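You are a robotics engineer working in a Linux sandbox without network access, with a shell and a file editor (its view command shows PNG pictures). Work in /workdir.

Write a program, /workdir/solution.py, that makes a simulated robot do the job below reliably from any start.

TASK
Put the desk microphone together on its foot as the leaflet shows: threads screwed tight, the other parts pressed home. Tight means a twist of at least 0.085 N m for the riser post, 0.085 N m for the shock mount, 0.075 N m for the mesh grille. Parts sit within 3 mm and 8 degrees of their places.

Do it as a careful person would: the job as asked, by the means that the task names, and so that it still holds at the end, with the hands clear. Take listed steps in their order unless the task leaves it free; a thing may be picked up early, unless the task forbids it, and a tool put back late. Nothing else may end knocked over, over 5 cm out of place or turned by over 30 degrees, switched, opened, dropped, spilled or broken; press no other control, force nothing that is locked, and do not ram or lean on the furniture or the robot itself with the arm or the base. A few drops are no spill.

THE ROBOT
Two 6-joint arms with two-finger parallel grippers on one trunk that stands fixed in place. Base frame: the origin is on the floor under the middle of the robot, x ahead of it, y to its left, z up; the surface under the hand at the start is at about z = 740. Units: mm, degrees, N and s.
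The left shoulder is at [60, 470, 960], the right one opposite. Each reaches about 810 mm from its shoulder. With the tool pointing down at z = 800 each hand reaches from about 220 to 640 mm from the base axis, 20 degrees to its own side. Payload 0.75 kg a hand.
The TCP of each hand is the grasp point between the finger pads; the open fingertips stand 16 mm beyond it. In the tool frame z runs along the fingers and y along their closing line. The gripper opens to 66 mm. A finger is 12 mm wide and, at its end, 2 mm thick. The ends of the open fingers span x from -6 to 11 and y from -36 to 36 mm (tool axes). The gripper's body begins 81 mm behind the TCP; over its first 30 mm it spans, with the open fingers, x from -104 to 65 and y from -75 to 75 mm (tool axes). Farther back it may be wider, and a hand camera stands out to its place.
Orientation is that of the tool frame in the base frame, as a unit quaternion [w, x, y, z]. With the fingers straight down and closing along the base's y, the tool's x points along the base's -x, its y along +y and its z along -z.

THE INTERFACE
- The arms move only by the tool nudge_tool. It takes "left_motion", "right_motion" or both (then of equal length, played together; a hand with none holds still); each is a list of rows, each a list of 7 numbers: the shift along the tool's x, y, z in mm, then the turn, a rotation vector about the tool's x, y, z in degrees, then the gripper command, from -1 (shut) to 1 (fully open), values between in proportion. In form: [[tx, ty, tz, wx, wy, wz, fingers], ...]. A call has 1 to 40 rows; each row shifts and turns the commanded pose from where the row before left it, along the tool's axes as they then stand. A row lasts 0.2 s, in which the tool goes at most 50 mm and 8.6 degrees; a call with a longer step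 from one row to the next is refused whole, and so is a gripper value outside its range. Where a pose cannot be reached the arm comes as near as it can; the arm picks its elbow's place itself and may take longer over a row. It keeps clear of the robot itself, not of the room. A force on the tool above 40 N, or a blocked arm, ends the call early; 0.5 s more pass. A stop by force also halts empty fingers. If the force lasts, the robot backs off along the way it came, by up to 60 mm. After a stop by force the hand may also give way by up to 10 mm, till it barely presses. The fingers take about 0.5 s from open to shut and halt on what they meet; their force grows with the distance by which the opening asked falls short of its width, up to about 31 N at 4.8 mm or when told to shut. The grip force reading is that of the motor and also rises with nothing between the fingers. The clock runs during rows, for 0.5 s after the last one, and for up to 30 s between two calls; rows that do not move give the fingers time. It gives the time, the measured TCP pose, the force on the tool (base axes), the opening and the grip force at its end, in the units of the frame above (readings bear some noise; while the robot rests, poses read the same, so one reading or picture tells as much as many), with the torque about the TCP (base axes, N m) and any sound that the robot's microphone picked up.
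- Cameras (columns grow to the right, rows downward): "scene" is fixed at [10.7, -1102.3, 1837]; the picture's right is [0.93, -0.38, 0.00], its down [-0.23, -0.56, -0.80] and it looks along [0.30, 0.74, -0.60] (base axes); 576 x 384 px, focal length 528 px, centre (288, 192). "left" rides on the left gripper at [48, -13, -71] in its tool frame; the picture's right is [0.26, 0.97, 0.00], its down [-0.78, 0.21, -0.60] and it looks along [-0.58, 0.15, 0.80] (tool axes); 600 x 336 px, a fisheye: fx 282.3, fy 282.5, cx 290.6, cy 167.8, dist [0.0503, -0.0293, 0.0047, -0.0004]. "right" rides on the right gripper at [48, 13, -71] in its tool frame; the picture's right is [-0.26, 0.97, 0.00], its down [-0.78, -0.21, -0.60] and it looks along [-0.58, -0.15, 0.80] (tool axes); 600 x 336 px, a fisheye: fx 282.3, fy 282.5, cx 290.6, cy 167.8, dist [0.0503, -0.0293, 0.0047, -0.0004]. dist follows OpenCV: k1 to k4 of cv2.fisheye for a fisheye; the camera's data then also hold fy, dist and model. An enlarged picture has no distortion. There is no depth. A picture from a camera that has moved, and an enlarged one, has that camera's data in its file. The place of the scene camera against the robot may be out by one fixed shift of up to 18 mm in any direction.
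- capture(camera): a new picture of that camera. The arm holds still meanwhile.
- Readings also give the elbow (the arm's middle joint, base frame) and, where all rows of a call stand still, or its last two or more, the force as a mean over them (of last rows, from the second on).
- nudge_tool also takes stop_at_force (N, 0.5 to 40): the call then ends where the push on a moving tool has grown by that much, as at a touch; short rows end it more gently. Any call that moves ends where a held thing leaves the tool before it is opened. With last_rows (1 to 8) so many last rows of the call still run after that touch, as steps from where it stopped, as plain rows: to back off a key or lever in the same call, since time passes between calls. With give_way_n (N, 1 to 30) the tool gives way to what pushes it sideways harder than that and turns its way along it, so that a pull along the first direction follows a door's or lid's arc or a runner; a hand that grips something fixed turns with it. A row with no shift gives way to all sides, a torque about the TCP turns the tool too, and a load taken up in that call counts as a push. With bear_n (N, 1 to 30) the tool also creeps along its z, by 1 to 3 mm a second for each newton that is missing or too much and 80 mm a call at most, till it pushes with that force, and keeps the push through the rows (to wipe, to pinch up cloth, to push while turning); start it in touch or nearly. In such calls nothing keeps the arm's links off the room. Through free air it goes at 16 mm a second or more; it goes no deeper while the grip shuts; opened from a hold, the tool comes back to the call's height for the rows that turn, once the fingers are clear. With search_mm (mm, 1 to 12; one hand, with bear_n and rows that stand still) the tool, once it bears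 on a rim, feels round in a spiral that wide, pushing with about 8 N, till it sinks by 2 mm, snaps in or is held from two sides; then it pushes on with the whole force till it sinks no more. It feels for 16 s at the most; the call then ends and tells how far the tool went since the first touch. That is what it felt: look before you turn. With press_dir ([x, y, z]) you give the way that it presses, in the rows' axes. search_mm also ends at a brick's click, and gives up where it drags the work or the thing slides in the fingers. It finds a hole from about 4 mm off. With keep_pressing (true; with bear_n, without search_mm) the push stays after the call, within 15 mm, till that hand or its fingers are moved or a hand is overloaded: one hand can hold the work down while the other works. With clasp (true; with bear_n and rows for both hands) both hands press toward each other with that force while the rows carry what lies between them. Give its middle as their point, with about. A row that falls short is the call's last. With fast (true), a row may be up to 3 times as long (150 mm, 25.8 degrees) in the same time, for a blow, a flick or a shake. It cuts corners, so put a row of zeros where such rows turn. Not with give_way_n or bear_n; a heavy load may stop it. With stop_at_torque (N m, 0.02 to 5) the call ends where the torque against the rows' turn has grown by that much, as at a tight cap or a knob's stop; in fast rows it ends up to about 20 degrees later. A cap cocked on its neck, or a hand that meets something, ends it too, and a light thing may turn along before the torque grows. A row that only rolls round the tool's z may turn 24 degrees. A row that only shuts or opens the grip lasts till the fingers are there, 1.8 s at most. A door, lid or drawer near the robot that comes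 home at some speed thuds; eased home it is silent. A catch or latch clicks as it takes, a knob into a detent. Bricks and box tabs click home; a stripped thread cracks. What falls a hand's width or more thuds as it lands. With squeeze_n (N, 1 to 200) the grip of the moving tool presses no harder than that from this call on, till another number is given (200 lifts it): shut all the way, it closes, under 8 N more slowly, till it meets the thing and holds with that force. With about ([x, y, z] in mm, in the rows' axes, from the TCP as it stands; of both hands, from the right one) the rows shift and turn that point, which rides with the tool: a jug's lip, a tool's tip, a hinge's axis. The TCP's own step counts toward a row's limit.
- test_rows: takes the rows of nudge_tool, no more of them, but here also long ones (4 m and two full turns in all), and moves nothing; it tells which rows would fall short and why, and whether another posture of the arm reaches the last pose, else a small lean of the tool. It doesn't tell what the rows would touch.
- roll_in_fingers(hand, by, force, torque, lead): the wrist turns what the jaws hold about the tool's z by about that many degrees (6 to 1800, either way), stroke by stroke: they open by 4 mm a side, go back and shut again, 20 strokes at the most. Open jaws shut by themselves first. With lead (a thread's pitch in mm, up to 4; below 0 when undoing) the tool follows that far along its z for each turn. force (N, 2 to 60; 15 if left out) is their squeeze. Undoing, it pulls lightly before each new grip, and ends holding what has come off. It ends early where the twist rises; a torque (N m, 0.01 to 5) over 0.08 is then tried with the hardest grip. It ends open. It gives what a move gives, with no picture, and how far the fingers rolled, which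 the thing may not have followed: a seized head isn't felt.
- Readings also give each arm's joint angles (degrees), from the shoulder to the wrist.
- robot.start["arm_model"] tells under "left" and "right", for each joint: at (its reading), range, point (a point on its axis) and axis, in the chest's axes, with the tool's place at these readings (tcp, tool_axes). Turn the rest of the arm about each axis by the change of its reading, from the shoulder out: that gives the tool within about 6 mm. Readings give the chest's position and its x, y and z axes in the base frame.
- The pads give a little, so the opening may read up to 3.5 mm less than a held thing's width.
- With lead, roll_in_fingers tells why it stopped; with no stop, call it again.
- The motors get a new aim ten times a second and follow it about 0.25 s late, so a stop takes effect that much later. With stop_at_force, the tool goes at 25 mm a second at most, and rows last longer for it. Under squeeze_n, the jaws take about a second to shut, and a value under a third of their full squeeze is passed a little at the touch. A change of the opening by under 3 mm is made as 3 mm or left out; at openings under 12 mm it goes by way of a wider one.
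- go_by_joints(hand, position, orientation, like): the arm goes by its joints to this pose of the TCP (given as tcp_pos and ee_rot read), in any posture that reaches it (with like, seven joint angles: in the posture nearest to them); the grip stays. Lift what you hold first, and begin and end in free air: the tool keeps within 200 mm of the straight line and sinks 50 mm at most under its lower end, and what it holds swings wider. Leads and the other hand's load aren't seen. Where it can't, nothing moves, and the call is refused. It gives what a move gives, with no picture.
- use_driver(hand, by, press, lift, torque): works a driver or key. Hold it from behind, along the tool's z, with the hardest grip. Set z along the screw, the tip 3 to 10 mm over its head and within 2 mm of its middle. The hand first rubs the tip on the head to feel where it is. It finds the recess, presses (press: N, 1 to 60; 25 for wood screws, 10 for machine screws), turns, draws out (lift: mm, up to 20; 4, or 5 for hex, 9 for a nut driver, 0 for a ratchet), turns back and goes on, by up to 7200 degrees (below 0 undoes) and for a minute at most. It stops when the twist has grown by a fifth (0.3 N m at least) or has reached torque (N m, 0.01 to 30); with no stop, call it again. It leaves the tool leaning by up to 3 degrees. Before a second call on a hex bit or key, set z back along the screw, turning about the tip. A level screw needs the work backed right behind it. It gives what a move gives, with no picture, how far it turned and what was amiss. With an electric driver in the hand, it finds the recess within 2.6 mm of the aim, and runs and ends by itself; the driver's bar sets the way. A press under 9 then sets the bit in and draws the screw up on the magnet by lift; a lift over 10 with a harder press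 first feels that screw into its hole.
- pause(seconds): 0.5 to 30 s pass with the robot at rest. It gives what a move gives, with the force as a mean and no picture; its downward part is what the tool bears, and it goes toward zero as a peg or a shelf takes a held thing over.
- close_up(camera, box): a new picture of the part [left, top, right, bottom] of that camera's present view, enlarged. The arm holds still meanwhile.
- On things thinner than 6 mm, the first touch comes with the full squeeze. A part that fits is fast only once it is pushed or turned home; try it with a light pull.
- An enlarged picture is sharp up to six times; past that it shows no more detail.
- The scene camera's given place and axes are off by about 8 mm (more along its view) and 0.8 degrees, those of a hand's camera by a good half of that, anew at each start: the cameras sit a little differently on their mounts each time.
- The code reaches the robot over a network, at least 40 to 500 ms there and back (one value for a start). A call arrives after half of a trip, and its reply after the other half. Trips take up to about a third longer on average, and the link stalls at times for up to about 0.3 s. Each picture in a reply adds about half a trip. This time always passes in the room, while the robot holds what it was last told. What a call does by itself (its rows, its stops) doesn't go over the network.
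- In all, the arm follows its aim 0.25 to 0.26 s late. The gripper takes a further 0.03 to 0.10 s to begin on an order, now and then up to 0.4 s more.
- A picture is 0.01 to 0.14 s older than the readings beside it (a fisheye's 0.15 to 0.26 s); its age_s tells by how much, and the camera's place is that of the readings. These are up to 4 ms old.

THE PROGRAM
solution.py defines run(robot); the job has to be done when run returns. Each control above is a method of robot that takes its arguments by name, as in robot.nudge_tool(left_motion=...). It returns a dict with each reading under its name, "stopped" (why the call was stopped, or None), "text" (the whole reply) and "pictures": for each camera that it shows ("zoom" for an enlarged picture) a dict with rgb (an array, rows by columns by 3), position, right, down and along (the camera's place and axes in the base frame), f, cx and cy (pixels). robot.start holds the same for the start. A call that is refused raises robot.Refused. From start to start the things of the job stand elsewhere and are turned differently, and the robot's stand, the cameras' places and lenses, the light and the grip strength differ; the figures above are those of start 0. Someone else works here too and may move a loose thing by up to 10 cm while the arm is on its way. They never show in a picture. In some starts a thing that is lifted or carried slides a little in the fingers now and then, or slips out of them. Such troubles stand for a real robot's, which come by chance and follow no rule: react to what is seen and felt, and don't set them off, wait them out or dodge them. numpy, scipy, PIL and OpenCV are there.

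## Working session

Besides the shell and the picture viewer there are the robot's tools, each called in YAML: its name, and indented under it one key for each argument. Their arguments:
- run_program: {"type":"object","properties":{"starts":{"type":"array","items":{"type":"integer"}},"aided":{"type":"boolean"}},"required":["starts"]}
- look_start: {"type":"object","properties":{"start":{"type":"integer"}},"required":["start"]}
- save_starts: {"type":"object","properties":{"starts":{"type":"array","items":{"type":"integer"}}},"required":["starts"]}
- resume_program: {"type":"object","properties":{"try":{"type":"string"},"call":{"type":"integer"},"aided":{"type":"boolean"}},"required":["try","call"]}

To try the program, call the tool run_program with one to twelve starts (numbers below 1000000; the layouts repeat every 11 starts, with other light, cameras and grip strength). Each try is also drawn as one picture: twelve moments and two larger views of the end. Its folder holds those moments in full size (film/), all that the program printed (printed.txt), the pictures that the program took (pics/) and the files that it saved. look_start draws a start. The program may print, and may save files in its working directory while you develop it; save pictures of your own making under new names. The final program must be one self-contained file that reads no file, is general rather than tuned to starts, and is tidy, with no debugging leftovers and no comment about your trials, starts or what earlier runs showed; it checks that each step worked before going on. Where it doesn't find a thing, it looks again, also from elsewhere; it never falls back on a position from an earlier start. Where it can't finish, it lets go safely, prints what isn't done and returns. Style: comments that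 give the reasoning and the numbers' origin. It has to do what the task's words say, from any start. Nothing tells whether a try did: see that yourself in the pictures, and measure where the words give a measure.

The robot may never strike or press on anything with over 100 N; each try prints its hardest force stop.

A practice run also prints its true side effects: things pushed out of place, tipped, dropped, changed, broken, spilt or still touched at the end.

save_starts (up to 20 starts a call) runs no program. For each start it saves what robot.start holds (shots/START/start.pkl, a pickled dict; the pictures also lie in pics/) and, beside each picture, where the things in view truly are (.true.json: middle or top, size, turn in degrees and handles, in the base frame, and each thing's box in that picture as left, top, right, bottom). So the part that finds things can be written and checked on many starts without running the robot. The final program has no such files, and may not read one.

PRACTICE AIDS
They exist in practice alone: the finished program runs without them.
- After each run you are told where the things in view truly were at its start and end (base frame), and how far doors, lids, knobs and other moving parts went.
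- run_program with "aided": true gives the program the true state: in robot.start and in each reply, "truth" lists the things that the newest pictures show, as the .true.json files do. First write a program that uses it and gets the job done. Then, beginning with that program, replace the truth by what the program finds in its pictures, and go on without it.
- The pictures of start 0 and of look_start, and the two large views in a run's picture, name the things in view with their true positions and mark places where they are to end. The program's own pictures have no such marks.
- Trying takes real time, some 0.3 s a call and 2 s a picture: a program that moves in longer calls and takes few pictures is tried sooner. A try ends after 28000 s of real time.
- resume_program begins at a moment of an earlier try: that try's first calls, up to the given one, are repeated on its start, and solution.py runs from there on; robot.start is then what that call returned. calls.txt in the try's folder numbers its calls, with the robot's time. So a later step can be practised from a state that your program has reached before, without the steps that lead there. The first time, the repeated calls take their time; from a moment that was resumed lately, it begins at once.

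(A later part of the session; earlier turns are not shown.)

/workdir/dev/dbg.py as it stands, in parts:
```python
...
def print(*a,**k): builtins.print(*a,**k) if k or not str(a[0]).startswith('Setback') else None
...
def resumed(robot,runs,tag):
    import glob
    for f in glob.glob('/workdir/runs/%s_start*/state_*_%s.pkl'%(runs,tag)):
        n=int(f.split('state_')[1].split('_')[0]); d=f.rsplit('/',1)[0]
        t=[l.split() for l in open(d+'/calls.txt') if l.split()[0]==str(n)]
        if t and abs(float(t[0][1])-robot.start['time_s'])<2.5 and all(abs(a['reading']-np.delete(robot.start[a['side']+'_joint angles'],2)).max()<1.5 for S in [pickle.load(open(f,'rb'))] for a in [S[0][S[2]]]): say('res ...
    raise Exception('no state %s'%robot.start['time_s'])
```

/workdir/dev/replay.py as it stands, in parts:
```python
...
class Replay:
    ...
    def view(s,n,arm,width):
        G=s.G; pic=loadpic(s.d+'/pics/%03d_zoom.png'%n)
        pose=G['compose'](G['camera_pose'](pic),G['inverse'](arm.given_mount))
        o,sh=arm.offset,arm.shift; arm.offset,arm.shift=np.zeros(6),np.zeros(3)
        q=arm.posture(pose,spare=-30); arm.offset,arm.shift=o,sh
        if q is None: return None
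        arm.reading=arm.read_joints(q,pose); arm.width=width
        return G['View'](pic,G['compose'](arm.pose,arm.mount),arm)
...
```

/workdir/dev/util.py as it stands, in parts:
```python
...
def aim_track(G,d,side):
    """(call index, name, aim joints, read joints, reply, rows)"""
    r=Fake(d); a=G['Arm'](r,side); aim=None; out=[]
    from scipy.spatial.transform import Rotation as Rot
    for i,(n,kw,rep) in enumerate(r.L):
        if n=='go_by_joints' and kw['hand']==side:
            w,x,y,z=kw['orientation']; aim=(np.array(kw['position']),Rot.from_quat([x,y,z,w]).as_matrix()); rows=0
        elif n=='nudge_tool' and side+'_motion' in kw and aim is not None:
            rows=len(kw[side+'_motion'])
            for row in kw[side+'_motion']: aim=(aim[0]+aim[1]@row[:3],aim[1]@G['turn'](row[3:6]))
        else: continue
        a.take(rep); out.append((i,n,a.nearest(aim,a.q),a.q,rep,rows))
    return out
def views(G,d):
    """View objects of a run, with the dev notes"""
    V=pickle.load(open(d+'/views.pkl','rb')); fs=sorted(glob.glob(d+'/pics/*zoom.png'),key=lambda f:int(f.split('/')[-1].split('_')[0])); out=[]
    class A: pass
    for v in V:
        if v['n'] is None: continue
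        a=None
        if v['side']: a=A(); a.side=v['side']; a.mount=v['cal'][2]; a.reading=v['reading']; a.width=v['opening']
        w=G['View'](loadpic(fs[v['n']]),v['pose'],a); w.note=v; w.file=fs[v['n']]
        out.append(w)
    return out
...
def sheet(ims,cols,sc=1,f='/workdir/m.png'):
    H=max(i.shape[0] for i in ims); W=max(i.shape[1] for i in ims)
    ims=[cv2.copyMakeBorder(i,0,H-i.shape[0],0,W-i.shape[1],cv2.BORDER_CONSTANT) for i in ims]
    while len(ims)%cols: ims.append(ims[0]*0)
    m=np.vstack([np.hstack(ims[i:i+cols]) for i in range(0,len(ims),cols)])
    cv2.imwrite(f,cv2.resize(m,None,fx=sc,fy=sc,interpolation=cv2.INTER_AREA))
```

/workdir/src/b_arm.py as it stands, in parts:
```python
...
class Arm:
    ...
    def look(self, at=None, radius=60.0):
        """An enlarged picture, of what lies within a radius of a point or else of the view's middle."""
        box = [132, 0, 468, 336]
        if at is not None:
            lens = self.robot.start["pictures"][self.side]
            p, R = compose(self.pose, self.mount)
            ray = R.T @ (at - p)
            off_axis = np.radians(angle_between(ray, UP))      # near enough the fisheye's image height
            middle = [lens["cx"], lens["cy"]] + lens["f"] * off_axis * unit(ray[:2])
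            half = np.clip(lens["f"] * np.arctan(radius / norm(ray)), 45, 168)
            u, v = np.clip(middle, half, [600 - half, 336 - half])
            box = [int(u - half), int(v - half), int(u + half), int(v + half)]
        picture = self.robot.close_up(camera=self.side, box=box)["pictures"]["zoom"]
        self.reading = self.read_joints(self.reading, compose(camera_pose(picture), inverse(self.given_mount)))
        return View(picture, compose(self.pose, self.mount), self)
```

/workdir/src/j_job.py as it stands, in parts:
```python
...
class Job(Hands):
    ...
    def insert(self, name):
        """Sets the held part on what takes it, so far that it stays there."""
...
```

View /workdir/m.png

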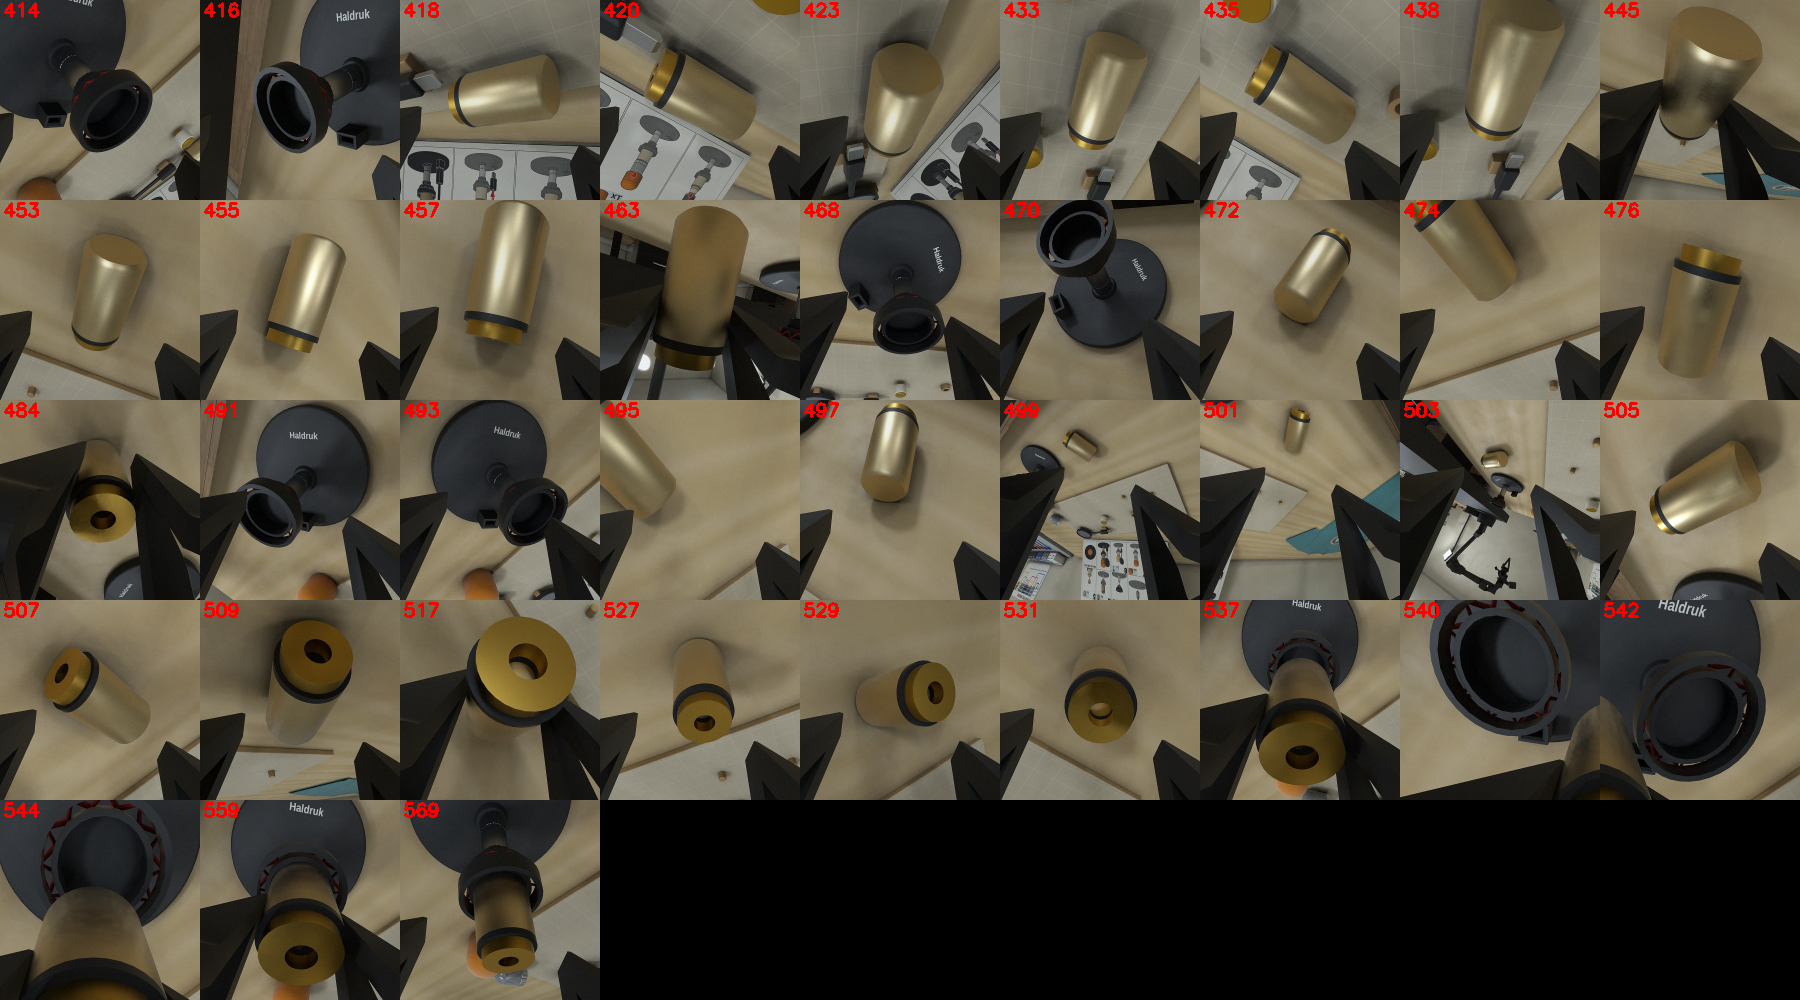

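```bash
cd /workdir && cp solution.py dev/final_051.py && diff dev/final_049.py solution.py
```

```text
179c179,186
<     def posture(self, pose, spare=4.0):
---
>     def overstep(self, q, spare=4.0):
>         """By how many degrees each joint is too near to one of its ends."""
>         spare = spare * np.array([1, 0.15, 1, 1, 0.6, 1])      # the far parts need all of the shoulder's range
>         over = np.maximum(JOINT_LOW - q + self.offset, q - self.offset - JOINT_HIGH) + spare
>         over[2] = max(over[2], STRAIGHT_ELBOW + 10.4 - q[2])      # these last degrees give only 2.5 mm of reach
>         return over
> 
>     def posture(self, pose, spare=4.0, allowed=0.0):
184c191
<         if not 150 < d < a + FOREARM - 2.5:      # the last 2.5 mm of stretch take 10 degrees of elbow
---
>         if not 150 < d < a + FOREARM:
194,195c201
<         spare = spare * np.array([1, 0.15, 1, 1, 0.6, 1])      # the far parts need all of the shoulder's range
<         return q if np.all((q - self.offset > JOINT_LOW + spare) & (q - self.offset < JOINT_HIGH - spare)) else None
---
>         return q if np.all(self.overstep(q, spare) < allowed) else None
285a292
>         allowed = np.maximum(self.overstep(q) + 0.3, 0)      # a joint that has strayed too far needs a way back
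287c294
<             q = self.posture(pose)
---
>             q = self.posture(pose, allowed=allowed)
1895c1902
<             arm.move(next(filter(arm.line, goals), arm.pose), step=5, free=False)
---
>             arm.move(next((goal for goal in goals if arm.line(goal, step=5)), arm.pose), step=5, free=False)
1930c1937
<                 if arm.line(away):
---
>                 if arm.line(away, step=8):
```

run_program:
  starts: [139,140,142,143,144,145,146,147,148,149,152,163]
  aided: false

```text
start 139: the program ran to its end; ended at 1607 s after 747 calls; force stops 0; side effects: none; picture: runs/052_start139/film.png
truly, at the start (base frame, mm): stand foot middle [455.0, 66.0, 764.0], turned 87.0 degrees; riser post middle [348.0, 164.0, 750.0], turned -24.0 degrees; shock mount middle [448.0, 290.0, 767.0], turned -63.0 degrees; microphone body middle [675.0, 132.0, 767.0], turned -91.0 degrees; microphone capsule middle [576.0, 279.0, 763.0], turned -39.0 degrees; mesh grille middle [446.0, -146.0, 768.0], turned 31.0 degrees; foam windscreen middle [551.0, -77.0, 778.0], turned -153.0 degrees; pop filter middle [643.0, -48.0, 765.0], turned 0.0 degrees; beige project board middle [565.0, 70.0, 750.0], turned -90.0 degrees
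truly, at the end (base frame, mm): stand foot middle [300.0, 4.0, 756.0], turned 22.0 degrees; riser post middle [300.0, 4.0, 784.0], turned -30.0 degrees; shock mount middle [300.0, 4.0, 817.0], turned -125.0 degrees; microphone body middle [300.0, 4.0, 849.0], turned 17.0 degrees; microphone capsule middle [300.0, 4.0, 890.0], turned -87.0 degrees; mesh grille middle [300.0, 4.0, 903.0], turned -46.0 degrees; foam windscreen middle [300.0, 4.0, 919.0], turned 166.0 degrees; pop filter middle [319.0, -43.0, 853.0], turned -158.0 degrees
Setback: the riser is not where it was.
The microphone is put together.

start 140: the program ran to its end; ended at 1650 s after 690 calls; force stops 0; side effects: none; picture: runs/052_start140/film.png
truly, at the start (base frame, mm): stand foot middle [389.0, 137.0, 764.0], turned 81.0 degrees; riser post middle [305.0, 332.0, 750.0], turned -175.0 degrees; shock mount middle [526.0, 196.0, 767.0], turned -69.0 degrees; microphone body middle [535.0, 295.0, 767.0], turned -107.0 degrees; microphone capsule middle [394.0, 24.0, 763.0], turned 95.0 degrees; mesh grille middle [453.0, 0.0, 774.0], turned -90.0 degrees; foam windscreen middle [401.0, -147.0, 775.0], turned -141.0 degrees; pop filter middle [593.0, 2.0, 765.0], turned 0.0 degrees; beige project board middle [515.0, 120.0, 750.0], turned -90.0 degrees
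truly, at the end (base frame, mm): stand foot middle [292.0, 14.0, 756.0], turned 25.0 degrees; riser post middle [292.0, 14.0, 784.0], turned -59.0 degrees; shock mount middle [292.0, 14.0, 817.0], turned -164.0 degrees; microphone body middle [292.0, 14.0, 849.0], turned 0.0 degrees; microphone capsule middle [292.0, 14.0, 891.0], turned 92.0 degrees; mesh grille middle [292.0, 14.0, 903.0], turned 154.0 degrees; foam windscreen middle [292.0, 14.0, 919.0], turned -152.0 degrees; pop filter middle [313.0, -33.0, 853.0], turned -156.0 degrees
The microphone is put together.

start 142: the program ran to its end; ended at 1996 s after 899 calls; force stops 3, the hardest at 46 N; side effects: none; picture: runs/052_start142/film.png
truly, at the start (base frame, mm): stand foot middle [529.0, -27.0, 764.0], turned -91.0 degrees; riser post middle [489.0, 131.0, 758.0], turned 111.0 degrees; shock mount middle [510.0, 216.0, 767.0], turned -111.0 degrees; microphone body middle [592.0, 183.0, 767.0], turned -78.0 degrees; microphone capsule middle [426.0, -140.0, 753.0], turned 90.0 degrees; mesh grille middle [522.0, -170.0, 768.0], turned -92.0 degrees; foam windscreen middle [487.0, -254.0, 778.0], turned -111.0 degrees; pop filter middle [645.0, -147.0, 765.0], turned -1.0 degrees; beige project board middle [569.0, -28.0, 750.0], turned -91.0 degrees
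truly, at the end (base frame, mm): stand foot middle [309.0, 3.0, 756.0], turned 18.0 degrees; riser post middle [309.0, 3.0, 784.0], turned -138.0 degrees; shock mount middle [309.0, 3.0, 817.0], turned -177.0 degrees; microphone body middle [309.0, 3.0, 849.0], turned -120.0 degrees; microphone capsule middle [309.0, 3.0, 891.0], turned 68.0 degrees; mesh grille middle [309.0, 3.0, 903.0], turned -51.0 degrees; foam windscreen middle [309.0, 3.0, 919.0], turned -82.0 degrees; pop filter middle [324.0, -45.0, 853.0], turned -162.0 degrees; teal t-shirt middle [580.0, 720.0, 742.0], its own corners (two of the hem, then the upper outer ends) [[213.0, 969.0, 742.0], [213.0, 471.0, 742.0], [763.0, 358.0, 741.0], [762.0, 1082.0, 741.0]], the middle of its top edge [893.0, 720.0, 742.0], 100% lying open
Setback: the grille can't be brought to its place as it is held.
Setback: the right arm was stopped: stopped in row 9 (right hand): the force on the tool passed its limit at 46 N (the readings are from after the stop); the commanded pose is now the measured one.
Setback: the right arm was stopped: stopped in row 2 (right hand): the force on the tool passed its limit at 43 N (the readings are from after the stop); the commanded pose is now the measured one.
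Setback: the right arm was stopped: stopped in row 3 (right hand): the force on the tool passed its limit at 43 N (the readings are from after the stop); the commanded pose is now the measured one.
Setback: the right arm was stopped: stopped in row 4 (right hand): the held thing left the tool; the commanded pose is now the measured one.
The microphone is put together.

start 143: the program ran to its end; ended at 1617 s after 691 calls; force stops 0; side effects: none; picture: runs/052_start143/film.png
truly, at the start (base frame, mm): stand foot middle [525.0, 70.0, 764.0], turned -90.0 degrees; riser post middle [427.0, -121.0, 755.0], turned -179.0 degrees; shock mount middle [455.0, 341.0, 761.0], turned 71.0 degrees; microphone body middle [642.0, 237.0, 767.0], turned -129.0 degrees; microphone capsule middle [456.0, 190.0, 763.0], turned -116.0 degrees; mesh grille middle [477.0, -60.0, 768.0], turned -115.0 degrees; foam windscreen middle [473.0, -178.0, 778.0], turned 180.0 degrees; pop filter middle [643.0, -48.0, 765.0], turned 0.0 degrees; beige project board middle [565.0, 70.0, 750.0], turned -90.0 degrees
truly, at the end (base frame, mm): stand foot middle [302.0, 3.0, 756.0], turned 28.0 degrees; riser post middle [302.0, 3.0, 784.0], turned -88.0 degrees; shock mount middle [302.0, 3.0, 817.0], turned 103.0 degrees; microphone body middle [302.0, 3.0, 849.0], turned -102.0 degrees; microphone capsule middle [302.0, 3.0, 890.0], turned -126.0 degrees; mesh grille middle [302.0, 3.0, 903.0], turned 55.0 degrees; foam windscreen middle [302.0, 3.0, 919.0], turned -154.0 degrees; pop filter middle [326.0, -42.0, 853.0], turned -153.0 degrees
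The microphone is put together.

start 144: the program ran to its end; ended at 1924 s after 790 calls; force stops 0; side effects: none; picture: runs/052_start144/film.png
truly, at the start (base frame, mm): stand foot middle [479.0, 67.0, 764.0], turned 168.0 degrees; riser post middle [643.0, 329.0, 755.0], turned 89.0 degrees; shock mount middle [445.0, 281.0, 767.0], turned 42.0 degrees; microphone body middle [634.0, 201.0, 767.0], turned -167.0 degrees; microphone capsule middle [564.0, -105.0, 763.0], turned -12.0 degrees; mesh grille middle [367.0, -90.0, 760.0], turned 87.0 degrees; foam windscreen middle [535.0, -195.0, 775.0], turned -104.0 degrees; pop filter middle [643.0, -48.0, 765.0], turned 0.0 degrees; beige project board middle [565.0, 70.0, 750.0], turned -90.0 degrees
truly, at the end (base frame, mm): stand foot middle [296.0, 5.0, 756.0], turned 29.0 degrees; riser post middle [296.0, 4.0, 784.0], turned -143.0 degrees; shock mount middle [296.0, 4.0, 817.0], turned -34.0 degrees; microphone body middle [296.0, 4.0, 849.0], turned 1.0 degrees; mesh grille middle [296.0, 4.0, 903.0], turned 120.0 degrees; foam windscreen middle [296.0, 4.0, 919.0], turned -127.0 degrees; pop filter middle [321.0, -40.0, 853.0], turned -153.0 degrees
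Setback: the riser is not where it was.
The microphone is put together.

start 145: the program ran to its end; ended at 1950 s after 822 calls; force stops 0; side effects: none; picture: runs/052_start145/film.png
truly, at the start (base frame, mm): stand foot middle [459.0, 90.0, 764.0], turned -1.0 degrees; riser post middle [455.0, -24.0, 758.0], turned 121.0 degrees; shock mount middle [533.0, 266.0, 767.0], turned 129.0 degrees; microphone body middle [667.0, 90.0, 767.0], turned -180.0 degrees; microphone capsule middle [567.0, 67.0, 763.0], turned 174.0 degrees; mesh grille middle [507.0, -168.0, 768.0], turned -68.0 degrees; foam windscreen middle [423.0, -139.0, 775.0], turned -111.0 degrees; pop filter middle [643.0, -48.0, 765.0], turned 0.0 degrees; beige project board middle [565.0, 70.0, 750.0], turned -90.0 degrees
truly, at the end (base frame, mm): stand foot middle [295.0, 19.0, 756.0], turned 26.0 degrees; riser post middle [295.0, 19.0, 784.0], turned -145.0 degrees; shock mount middle [295.0, 19.0, 817.0], turned -26.0 degrees; microphone body middle [295.0, 19.0, 849.0], turned -35.0 degrees; mesh grille middle [295.0, 19.0, 903.0], turned -16.0 degrees; foam windscreen middle [295.0, 19.0, 919.0], turned -51.0 degrees; pop filter middle [317.0, -27.0, 853.0], turned -155.0 degrees
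Setback: the right arm was stopped: stopped in row 6 (right hand): the held thing left the tool; the commanded pose is now the measured one.
The microphone is put together.

start 146: the program ran to its end; ended at 2460 s after 1000 calls; force stops 4, the hardest at 40 N; side effects: none; picture: runs/052_start146/film.png
truly, at the start (base frame, mm): stand foot middle [426.0, 118.0, 764.0], turned -172.0 degrees; riser post middle [512.0, 345.0, 758.0], turned -1.0 degrees; shock mount middle [397.0, 320.0, 767.0], turned 151.0 degrees; microphone body middle [619.0, 302.0, 767.0], turned 151.0 degrees; microphone capsule middle [503.0, 244.0, 763.0], turned 85.0 degrees; mesh grille middle [334.0, 19.0, 760.0], turned -156.0 degrees; foam windscreen middle [505.0, -43.0, 778.0], turned 19.0 degrees; pop filter middle [591.0, 7.0, 765.0], turned -1.0 degrees; beige project board middle [515.0, 126.0, 750.0], turned -91.0 degrees
truly, at the end (base frame, mm): stand foot middle [303.0, -7.0, 756.0], turned 86.0 degrees; riser post middle [303.0, -7.0, 784.0], turned -141.0 degrees; shock mount middle [303.0, -7.0, 817.0], turned 117.0 degrees; microphone body middle [303.0, -7.0, 849.0], turned 51.0 degrees; microphone capsule middle [303.0, -7.0, 890.0], turned 106.0 degrees; mesh grille middle [303.0, -7.0, 906.0], turned 77.0 degrees; foam windscreen middle [507.0, -43.0, 778.0], turned 19.0 degrees; pop filter middle [592.0, 7.0, 765.0], turned -1.0 degrees
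Setback: the right arm was stopped: stopped in row 8 (right hand): the force on the tool passed its limit at 40 N (the readings are from after the stop); the commanded pose is now the measured one.
Setback: the right arm was stopped: stopped in row 8 (right hand): the force on the tool passed its limit at 40 N (the readings are from after the stop); the commanded pose is now the measured one.
Setback: the right arm was stopped: stopped in row 9 (right hand): the force on the tool passed its limit at 40 N (the readings are from after the stop); the commanded pose is now the measured one.
Setback: the right arm was stopped: stopped in row 19 (right hand): the force on the tool passed its limit at 40 N (the readings are from after the stop); the commanded pose is now the measured one.
Setback: the grille is not where it was.
Setback: the grille is not to be found.
Setback: the fingers don't get round the foot.
Setback: the grille is not to be found.
Setback: the grille is not where it was.
Setback: the grille is not to be found.
Setback: the grille is not to be found.
Setback: the grille is not to be found.
Not done: grille, foam, filter.

start 147: the program ran to its end; ended at 1806 s after 706 calls; force stops 0; side effects: none; picture: runs/052_start147/film.png
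truly, at the start (base frame, mm): stand foot middle [477.0, -87.0, 764.0], turned 75.0 degrees; riser post middle [534.0, 84.0, 758.0], turned -94.0 degrees; shock mount middle [450.0, 187.0, 767.0], turned 104.0 degrees; microphone body middle [676.0, 109.0, 767.0], turned -146.0 degrees; microphone capsule middle [547.0, 248.0, 753.0], turned -30.0 degrees; mesh grille middle [374.0, -345.0, 760.0], turned -47.0 degrees; foam windscreen middle [539.0, -245.0, 778.0], turned -79.0 degrees; pop filter middle [643.0, -148.0, 765.0], turned 0.0 degrees; beige project board middle [565.0, -30.0, 750.0], turned -90.0 degrees
truly, at the end (base frame, mm): stand foot middle [304.0, 4.0, 756.0], turned 29.0 degrees; riser post middle [304.0, 4.0, 784.0], turned -7.0 degrees; shock mount middle [304.0, 4.0, 817.0], turned 39.0 degrees; microphone body middle [304.0, 4.0, 849.0], turned 3.0 degrees; microphone capsule middle [304.0, 4.0, 890.0], turned 40.0 degrees; foam windscreen middle [304.0, 4.0, 919.0], turned -46.0 degrees; pop filter middle [329.0, -40.0, 853.0], turned -151.0 degrees; teal t-shirt middle [580.0, 720.0, 742.0], its own corners (two of the hem, then the upper outer ends) [[213.0, 969.0, 742.0], [213.0, 471.0, 742.0], [763.0, 358.0, 741.0], [762.0, 1082.0, 741.0]], the middle of its top edge [893.0, 720.0, 742.0], 100% lying open
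The microphone is put together.

start 148: the program ran to its end; ended at 1909 s after 725 calls; force stops 0; side effects: none; picture: runs/052_start148/film.png
truly, at the start (base frame, mm): stand foot middle [429.0, 42.0, 763.0], turned 140.0 degrees; riser post middle [592.0, 307.0, 758.0], turned -104.0 degrees; shock mount middle [471.0, 256.0, 767.0], turned -42.0 degrees; microphone body middle [664.0, 230.0, 767.0], turned 110.0 degrees; microphone capsule middle [483.0, 177.0, 763.0], turned -126.0 degrees; mesh grille middle [549.0, -122.0, 768.0], turned 115.0 degrees; foam windscreen middle [421.0, -159.0, 775.0], turned 120.0 degrees; pop filter middle [643.0, -48.0, 765.0], turned 0.0 degrees; beige project board middle [565.0, 70.0, 750.0], turned -90.0 degrees
truly, at the end (base frame, mm): stand foot middle [297.0, 16.0, 756.0], turned 20.0 degrees; riser post middle [297.0, 16.0, 784.0], turned 157.0 degrees; shock mount middle [297.0, 16.0, 817.0], turned 180.0 degrees; microphone body middle [297.0, 16.0, 849.0], turned 29.0 degrees; microphone capsule middle [297.0, 16.0, 891.0], turned -146.0 degrees; mesh grille middle [297.0, 16.0, 903.0], turned 171.0 degrees; foam windscreen middle [297.0, 16.0, 919.0], turned 170.0 degrees; pop filter middle [314.0, -32.0, 853.0], turned -160.0 degrees
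Setback: the riser can't be brought to its place as it is held.
Setback: the body is not where it was.
The microphone is put together.

start 149: the program ran to its end; ended at 1668 s after 729 calls; force stops 0; side effects: none; picture: runs/052_start149/film.png
truly, at the start (base frame, mm): stand foot middle [442.0, 11.0, 763.0], turned -5.0 degrees; riser post middle [520.0, -171.0, 758.0], turned 107.0 degrees; shock mount middle [482.0, 160.0, 767.0], turned 145.0 degrees; microphone body middle [644.0, 7.0, 767.0], turned -147.0 degrees; microphone capsule middle [577.0, -209.0, 763.0], turned -11.0 degrees; mesh grille middle [447.0, -274.0, 768.0], turned 120.0 degrees; foam windscreen middle [541.0, -337.0, 770.0], turned -153.0 degrees; pop filter middle [651.0, -176.0, 765.0], turned -1.0 degrees; beige project board middle [574.0, -57.0, 750.0], turned -91.0 degrees
truly, at the end (base frame, mm): stand foot middle [301.0, 3.0, 756.0], turned 23.0 degrees; riser post middle [301.0, 3.0, 784.0], turned 151.0 degrees; shock mount middle [301.0, 3.0, 817.0], turned 165.0 degrees; microphone body middle [301.0, 3.0, 849.0], turned -76.0 degrees; mesh grille middle [301.0, 3.0, 903.0], turned -61.0 degrees; foam windscreen middle [301.0, 3.0, 919.0], turned -120.0 degrees; pop filter middle [321.0, -44.0, 853.0], turned -157.0 degrees; teal t-shirt middle [580.0, 670.0, 742.0], its own corners (two of the hem, then the upper outer ends) [[213.0, 919.0, 742.0], [213.0, 421.0, 742.0], [762.0, 308.0, 741.0], [761.0, 1032.0, 741.0]], the middle of its top edge [893.0, 670.0, 742.0], 100% lying open
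Setback: the riser is not where it was.
The microphone is put together.

start 152: the program ran to its end; ended at 1479 s after 639 calls; force stops 0; side effects: none; picture: runs/052_start152/film.png
truly, at the start (base frame, mm): stand foot middle [493.0, -50.0, 764.0], turned 180.0 degrees; riser post middle [481.0, 56.0, 758.0], turned -172.0 degrees; shock mount middle [564.0, 189.0, 767.0], turned -93.0 degrees; microphone body middle [680.0, 183.0, 767.0], turned 101.0 degrees; microphone capsule middle [482.0, 233.0, 755.0], turned -156.0 degrees; mesh grille middle [490.0, -182.0, 768.0], turned 83.0 degrees; foam windscreen middle [491.0, -292.0, 776.0], turned 162.0 degrees; pop filter middle [643.0, -148.0, 765.0], turned 0.0 degrees; beige project board middle [565.0, -30.0, 750.0], turned -90.0 degrees
truly, at the end (base frame, mm): stand foot middle [303.0, -6.0, 756.0], turned 30.0 degrees; riser post middle [303.0, -6.0, 784.0], turned 100.0 degrees; shock mount middle [303.0, -6.0, 817.0], turned -159.0 degrees; microphone body middle [303.0, -6.0, 849.0], turned 36.0 degrees; microphone capsule middle [304.0, -6.0, 891.0], turned -142.0 degrees; mesh grille middle [303.0, -6.0, 903.0], turned 107.0 degrees; foam windscreen middle [303.0, -6.0, 919.0], turned 135.0 degrees; pop filter middle [329.0, -50.0, 853.0], turned -150.0 degrees
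The microphone is put together.

start 163: the program ran to its end; ended at 1659 s after 729 calls; force stops 0; side effects: none; picture: runs/052_start163/film.png
truly, at the start (base frame, mm): stand foot middle [493.0, -50.0, 764.0], turned 180.0 degrees; riser post middle [481.0, 56.0, 758.0], turned -172.0 degrees; shock mount middle [564.0, 189.0, 767.0], turned -93.0 degrees; microphone body middle [680.0, 183.0, 767.0], turned 101.0 degrees; microphone capsule middle [482.0, 233.0, 755.0], turned -156.0 degrees; mesh grille middle [490.0, -182.0, 768.0], turned 83.0 degrees; foam windscreen middle [491.0, -292.0, 776.0], turned 162.0 degrees; pop filter middle [643.0, -148.0, 765.0], turned 0.0 degrees
truly, at the end (base frame, mm): stand foot middle [303.0, -12.0, 756.0], turned 33.0 degrees; riser post middle [303.0, -12.0, 784.0], turned 83.0 degrees; shock mount middle [303.0, -12.0, 817.0], turned -171.0 degrees; microphone body middle [303.0, -12.0, 849.0], turned 53.0 degrees; microphone capsule middle [303.0, -12.0, 891.0], turned -136.0 degrees; mesh grille middle [303.0, -12.0, 903.0], turned 102.0 degrees; foam windscreen middle [303.0, -12.0, 919.0], turned -42.0 degrees; pop filter middle [330.0, -55.0, 853.0], turned -147.0 degrees
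Setback: the mount is not where it was.
The microphone is put together.
```

```bash
cd /workdir && cat > /tmp/sh.py <<'E'
import sys,os; sys.path.insert(0,'dev')
from util import *
d,a,b,out=sys.argv[1],int(sys.argv[2]),int(sys.argv[3]),sys.argv[4]
ns=sorted(int(os.path.basename(f).split('_')[0]) for f in glob.glob(d+'/pics/*zoom.png'))
calls=[l.split() for l in open(d+'/calls.txt')]; cu=[c[0] for c in calls if c[3]=='close_up']
ims=[]
for n,c in zip(ns,cu):
    if a<=int(c)<=b:
        im=cv2.imread(d+'/pics/%03d_zoom.png'%n); im=cv2.resize(im,(190,190),interpolation=cv2.INTER_AREA); cv2.putText(im,c+'/'+str(n),(3,16),0,0.5,(0,0,255),2); ims.append(im)
sheet(ims[:80],10,f=out)
print(d,' '.join(c[0]+':'+c[1] for c in calls if c[3]=='go_by_joints' and int(c[0])>60))
E
python3 /tmp/sh.py runs/052_start146 480 790 /workdir/m.png; python3 /tmp/sh.py runs/052_start142 480 760 /workdir/m2.png
```

```text
runs/052_start146 114:261.9 192:426.7 250:565.6 281:627.2 341:760.5 425:944.5 465:1028.3 478:1056.2 515:1153.1 524:1167.6 528:1173.4 532:1179.0 536:1186.3 560:1292.7 620:1450.7 665:1563.8 679:1606.0 739:1760.8 762:1827.6 862:2088.6 936:2284.8 999:2455.4
runs/052_start142 90:186.6 153:320.8 214:448.7 253:527.5 255:529.2 320:667.0 414:867.2 482:1014.9 497:1054.6 516:1113.5 532:1147.3 540:1167.2 548:1187.3 550:1189.9 625:1420.1 627:1421.6 684:1541.4 696:1556.2 715:1579.6 729:1596.5 742:1612.8 756:1631.3 771:1675.8 809:1762.8 866:1920.6 874:1932.1 890:1967.3 897:1987.9
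```

View /workdir/m.png

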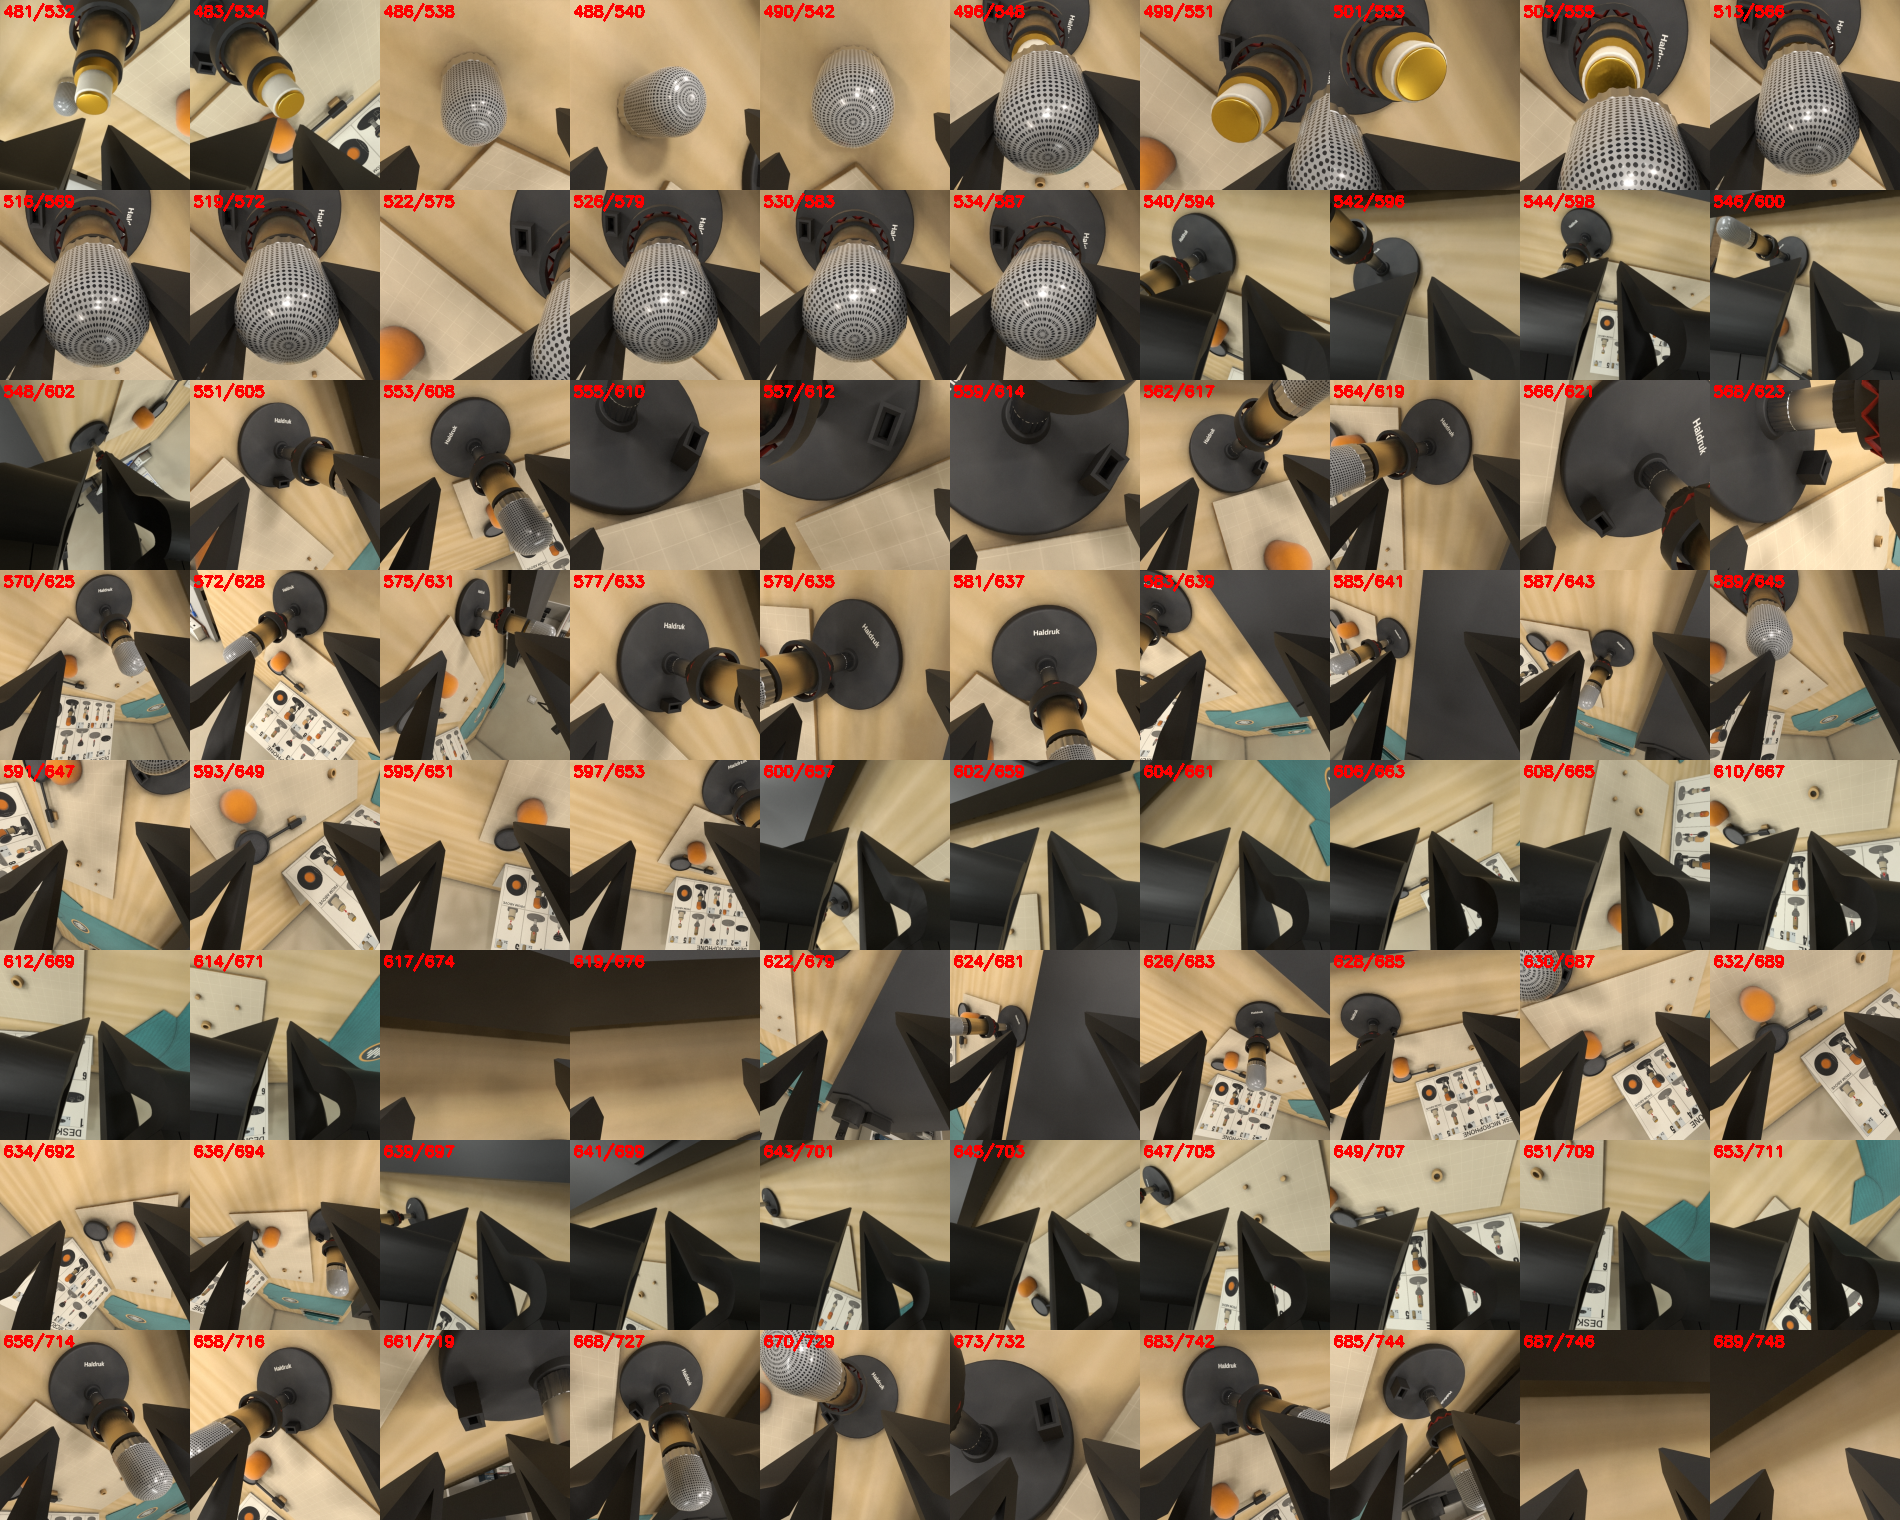

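View /workdir/m2.png

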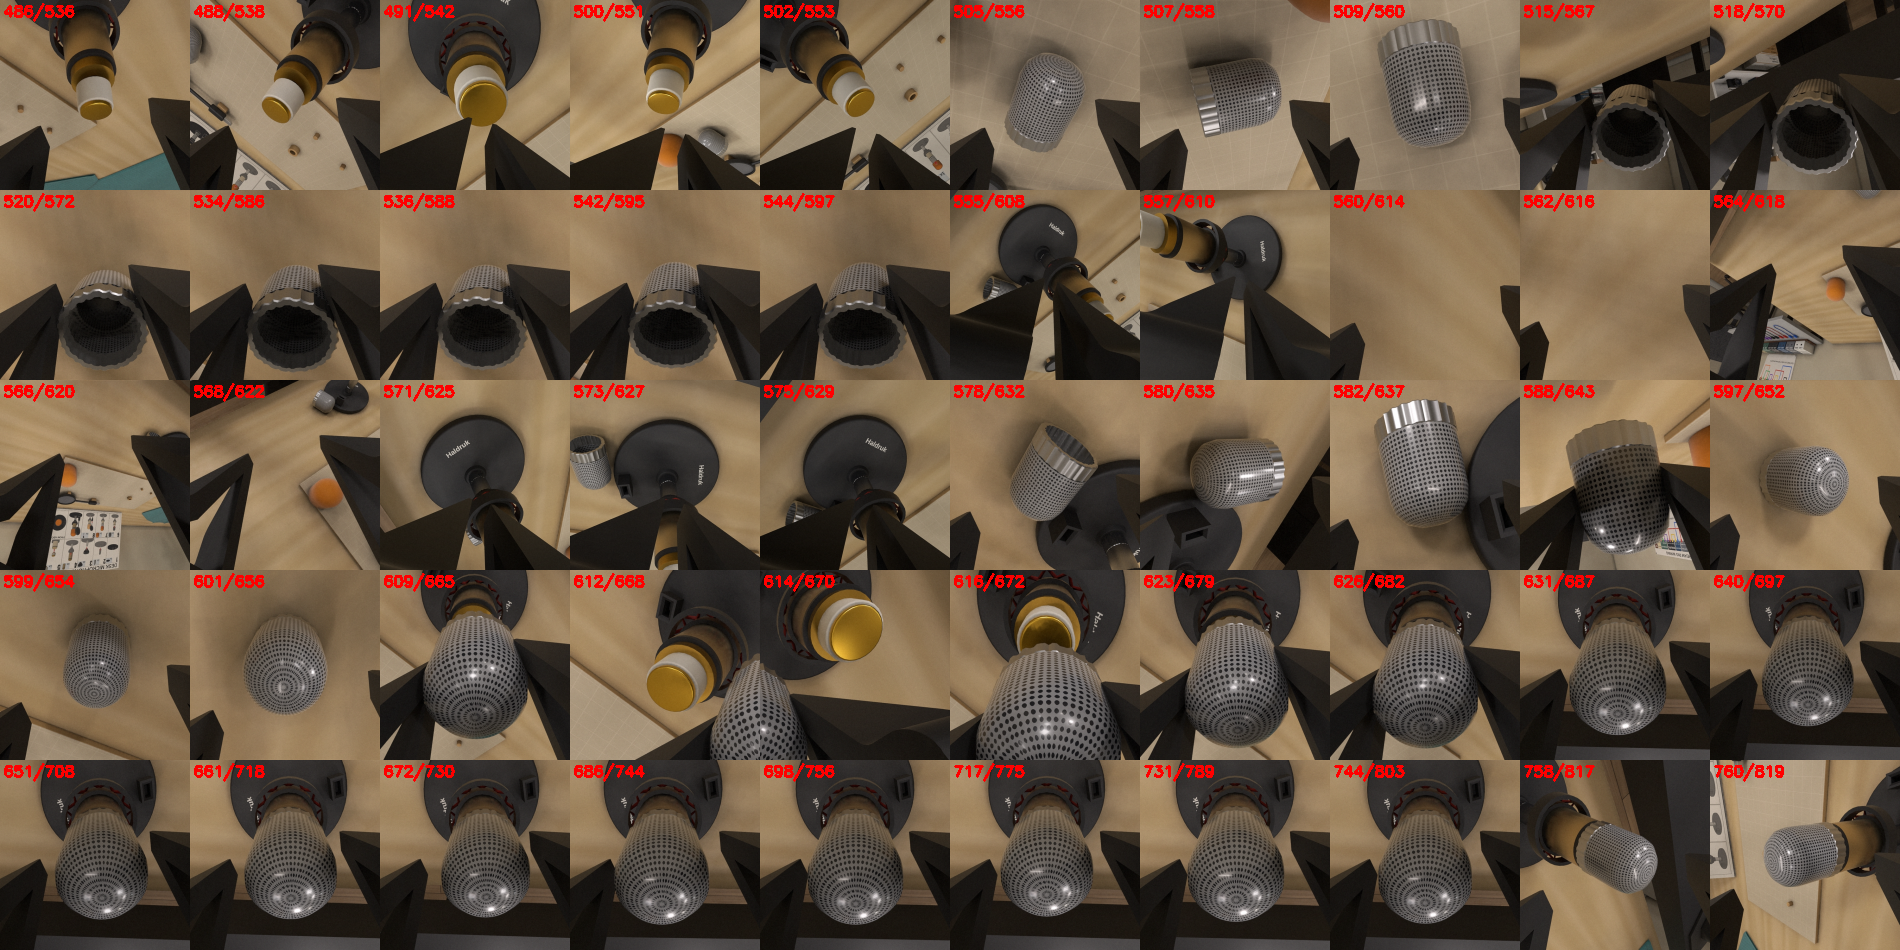

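```bash
cd /workdir; for d in runs/037_start7[12] runs/038_* runs/039_* runs/040_* runs/041_* runs/042_* runs/043_* runs/045_*; do echo $d $(stat -c '%y' $d/solution.py | cut -c12-19) $(stat -c '%y' $d/film.png | cut -c12-19) calls $(wc -l < $d/calls.txt) $(grep -h "resumed" $d/dbg.txt | grep -o "state_[0-9]*") $(grep -h END $d/dbg.txt); done; cat dev/full.py; tail -20 runs/043_start72/solution.py; awk '$1>=553 && $1<=564' runs/052_start146/calls.txt
```

```text
runs/037_start71 04:38:35 00:00:00 calls 1272 1272 398 END robot 3113 s, real 5051 s, cpu 497 s
runs/037_start72 04:39:11 00:00:00 calls 545 545 224 END robot 1316 s, real 2190 s, cpu 244 s
runs/038_start72 06:13:56 00:00:00 calls 272 state_162 110 16 END robot 543 s, real 318 s, cpu 8 s
runs/039_start71 06:28:11 00:00:00 calls 301 state_146 154 51 END robot 687 s, real 716 s, cpu 54 s
runs/040_start71 06:47:37 00:00:00 calls 147 0 0 END robot 291 s, real 0 s, cpu 0 s
runs/041_start68 06:49:01 00:00:00 calls 636 state_563 73 18 END robot 1390 s, real 226 s, cpu 29 s
runs/042_start71 07:19:58 00:00:00 calls 214 state_147 67 9 END robot 451 s, real 254 s, cpu 12 s
runs/043_start72 07:25:14 00:00:00 calls 288 state_146 142 27 END robot 629 s, real 461 s, cpu 43 s
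runs/045_start80 08:52:01 00:00:00 calls 866 866 200 END robot 2287 s, real 3136 s, cpu 270 s
runs/045_start83 08:52:01 00:00:00 calls 674 674 155 END robot 1493 s, real 2241 s, cpu 216 s
runs/045_start89 08:52:01 00:00:00 calls 760 760 161 END robot 1772 s, real 2504 s, cpu 216 s
runs/045_start90 08:52:01 00:00:00 calls 796 796 175 END robot 1834 s, real 2643 s, cpu 230 s
_run=run
def run(robot): harness(robot,_run)
        t=[l.split() for l in open(d+'/calls.txt') if l.split()[0]==str(n)]
        if t and abs(float(t[0][1])-robot.start['time_s'])<2.5 and all(abs(a['reading']-np.delete(robot.start[a['side']+'_joint angles'],2)).max()<1.5 for S in [pickle.load(open(f,'rb'))] for a in [S[0][S[2]]]): say('resumed',f); return load_state(robot,f)
    raise Exception('no state %s'%robot.start['time_s'])


def main(robot):
    for tag in ('hover_riser','begin_riser','begin_body','begin_capsule'):
        try: job,kw=resumed(robot,'037',tag); break
        except Exception: pass
    name=tag.split('_')[1]
    if 'hover' in tag:
        old=job.line_up
        def once(n): del job.line_up; return kw['goal']
        job.line_up=once
        try: job.put_on(name)
        except Trouble as t: say('TROUBLE',t); job.recover()
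    job.persist(job.fit,name); job.persist(job.park)
def run(robot): harness(robot,main)


553 1264.8 s close_up
554 1273.3 s nudge_tool
555 1273.5 s close_up
556 1278.5 s nudge_tool
557 1278.7 s close_up
558 1291.4 s nudge_tool
559 1291.6 s close_up
560 1292.7 s go_by_joints
561 1295.6 s nudge_tool
562 1295.8 s close_up
563 1301.9 s nudge_tool
564 1302.1 s close_up
```

save_starts:
  starts: [146]

```text
shots/146: start.pkl, pics/000_scene.true.json, pics/000_right.true.json, pics/000_left.true.json
```

```bash
cd /workdir && cmp solution.py runs/052_start146/solution.py && cmp solution.py dev/final_051.py && echo "solution.py is the tested file" && python3 dev/lint.py && grep -c "#D\|pickle\|open(" solution.py
```

```text
solution.py is the tested file
undefined []
unused defs ['run']
unused globals []
unused attrs set()
long lines []
0
```

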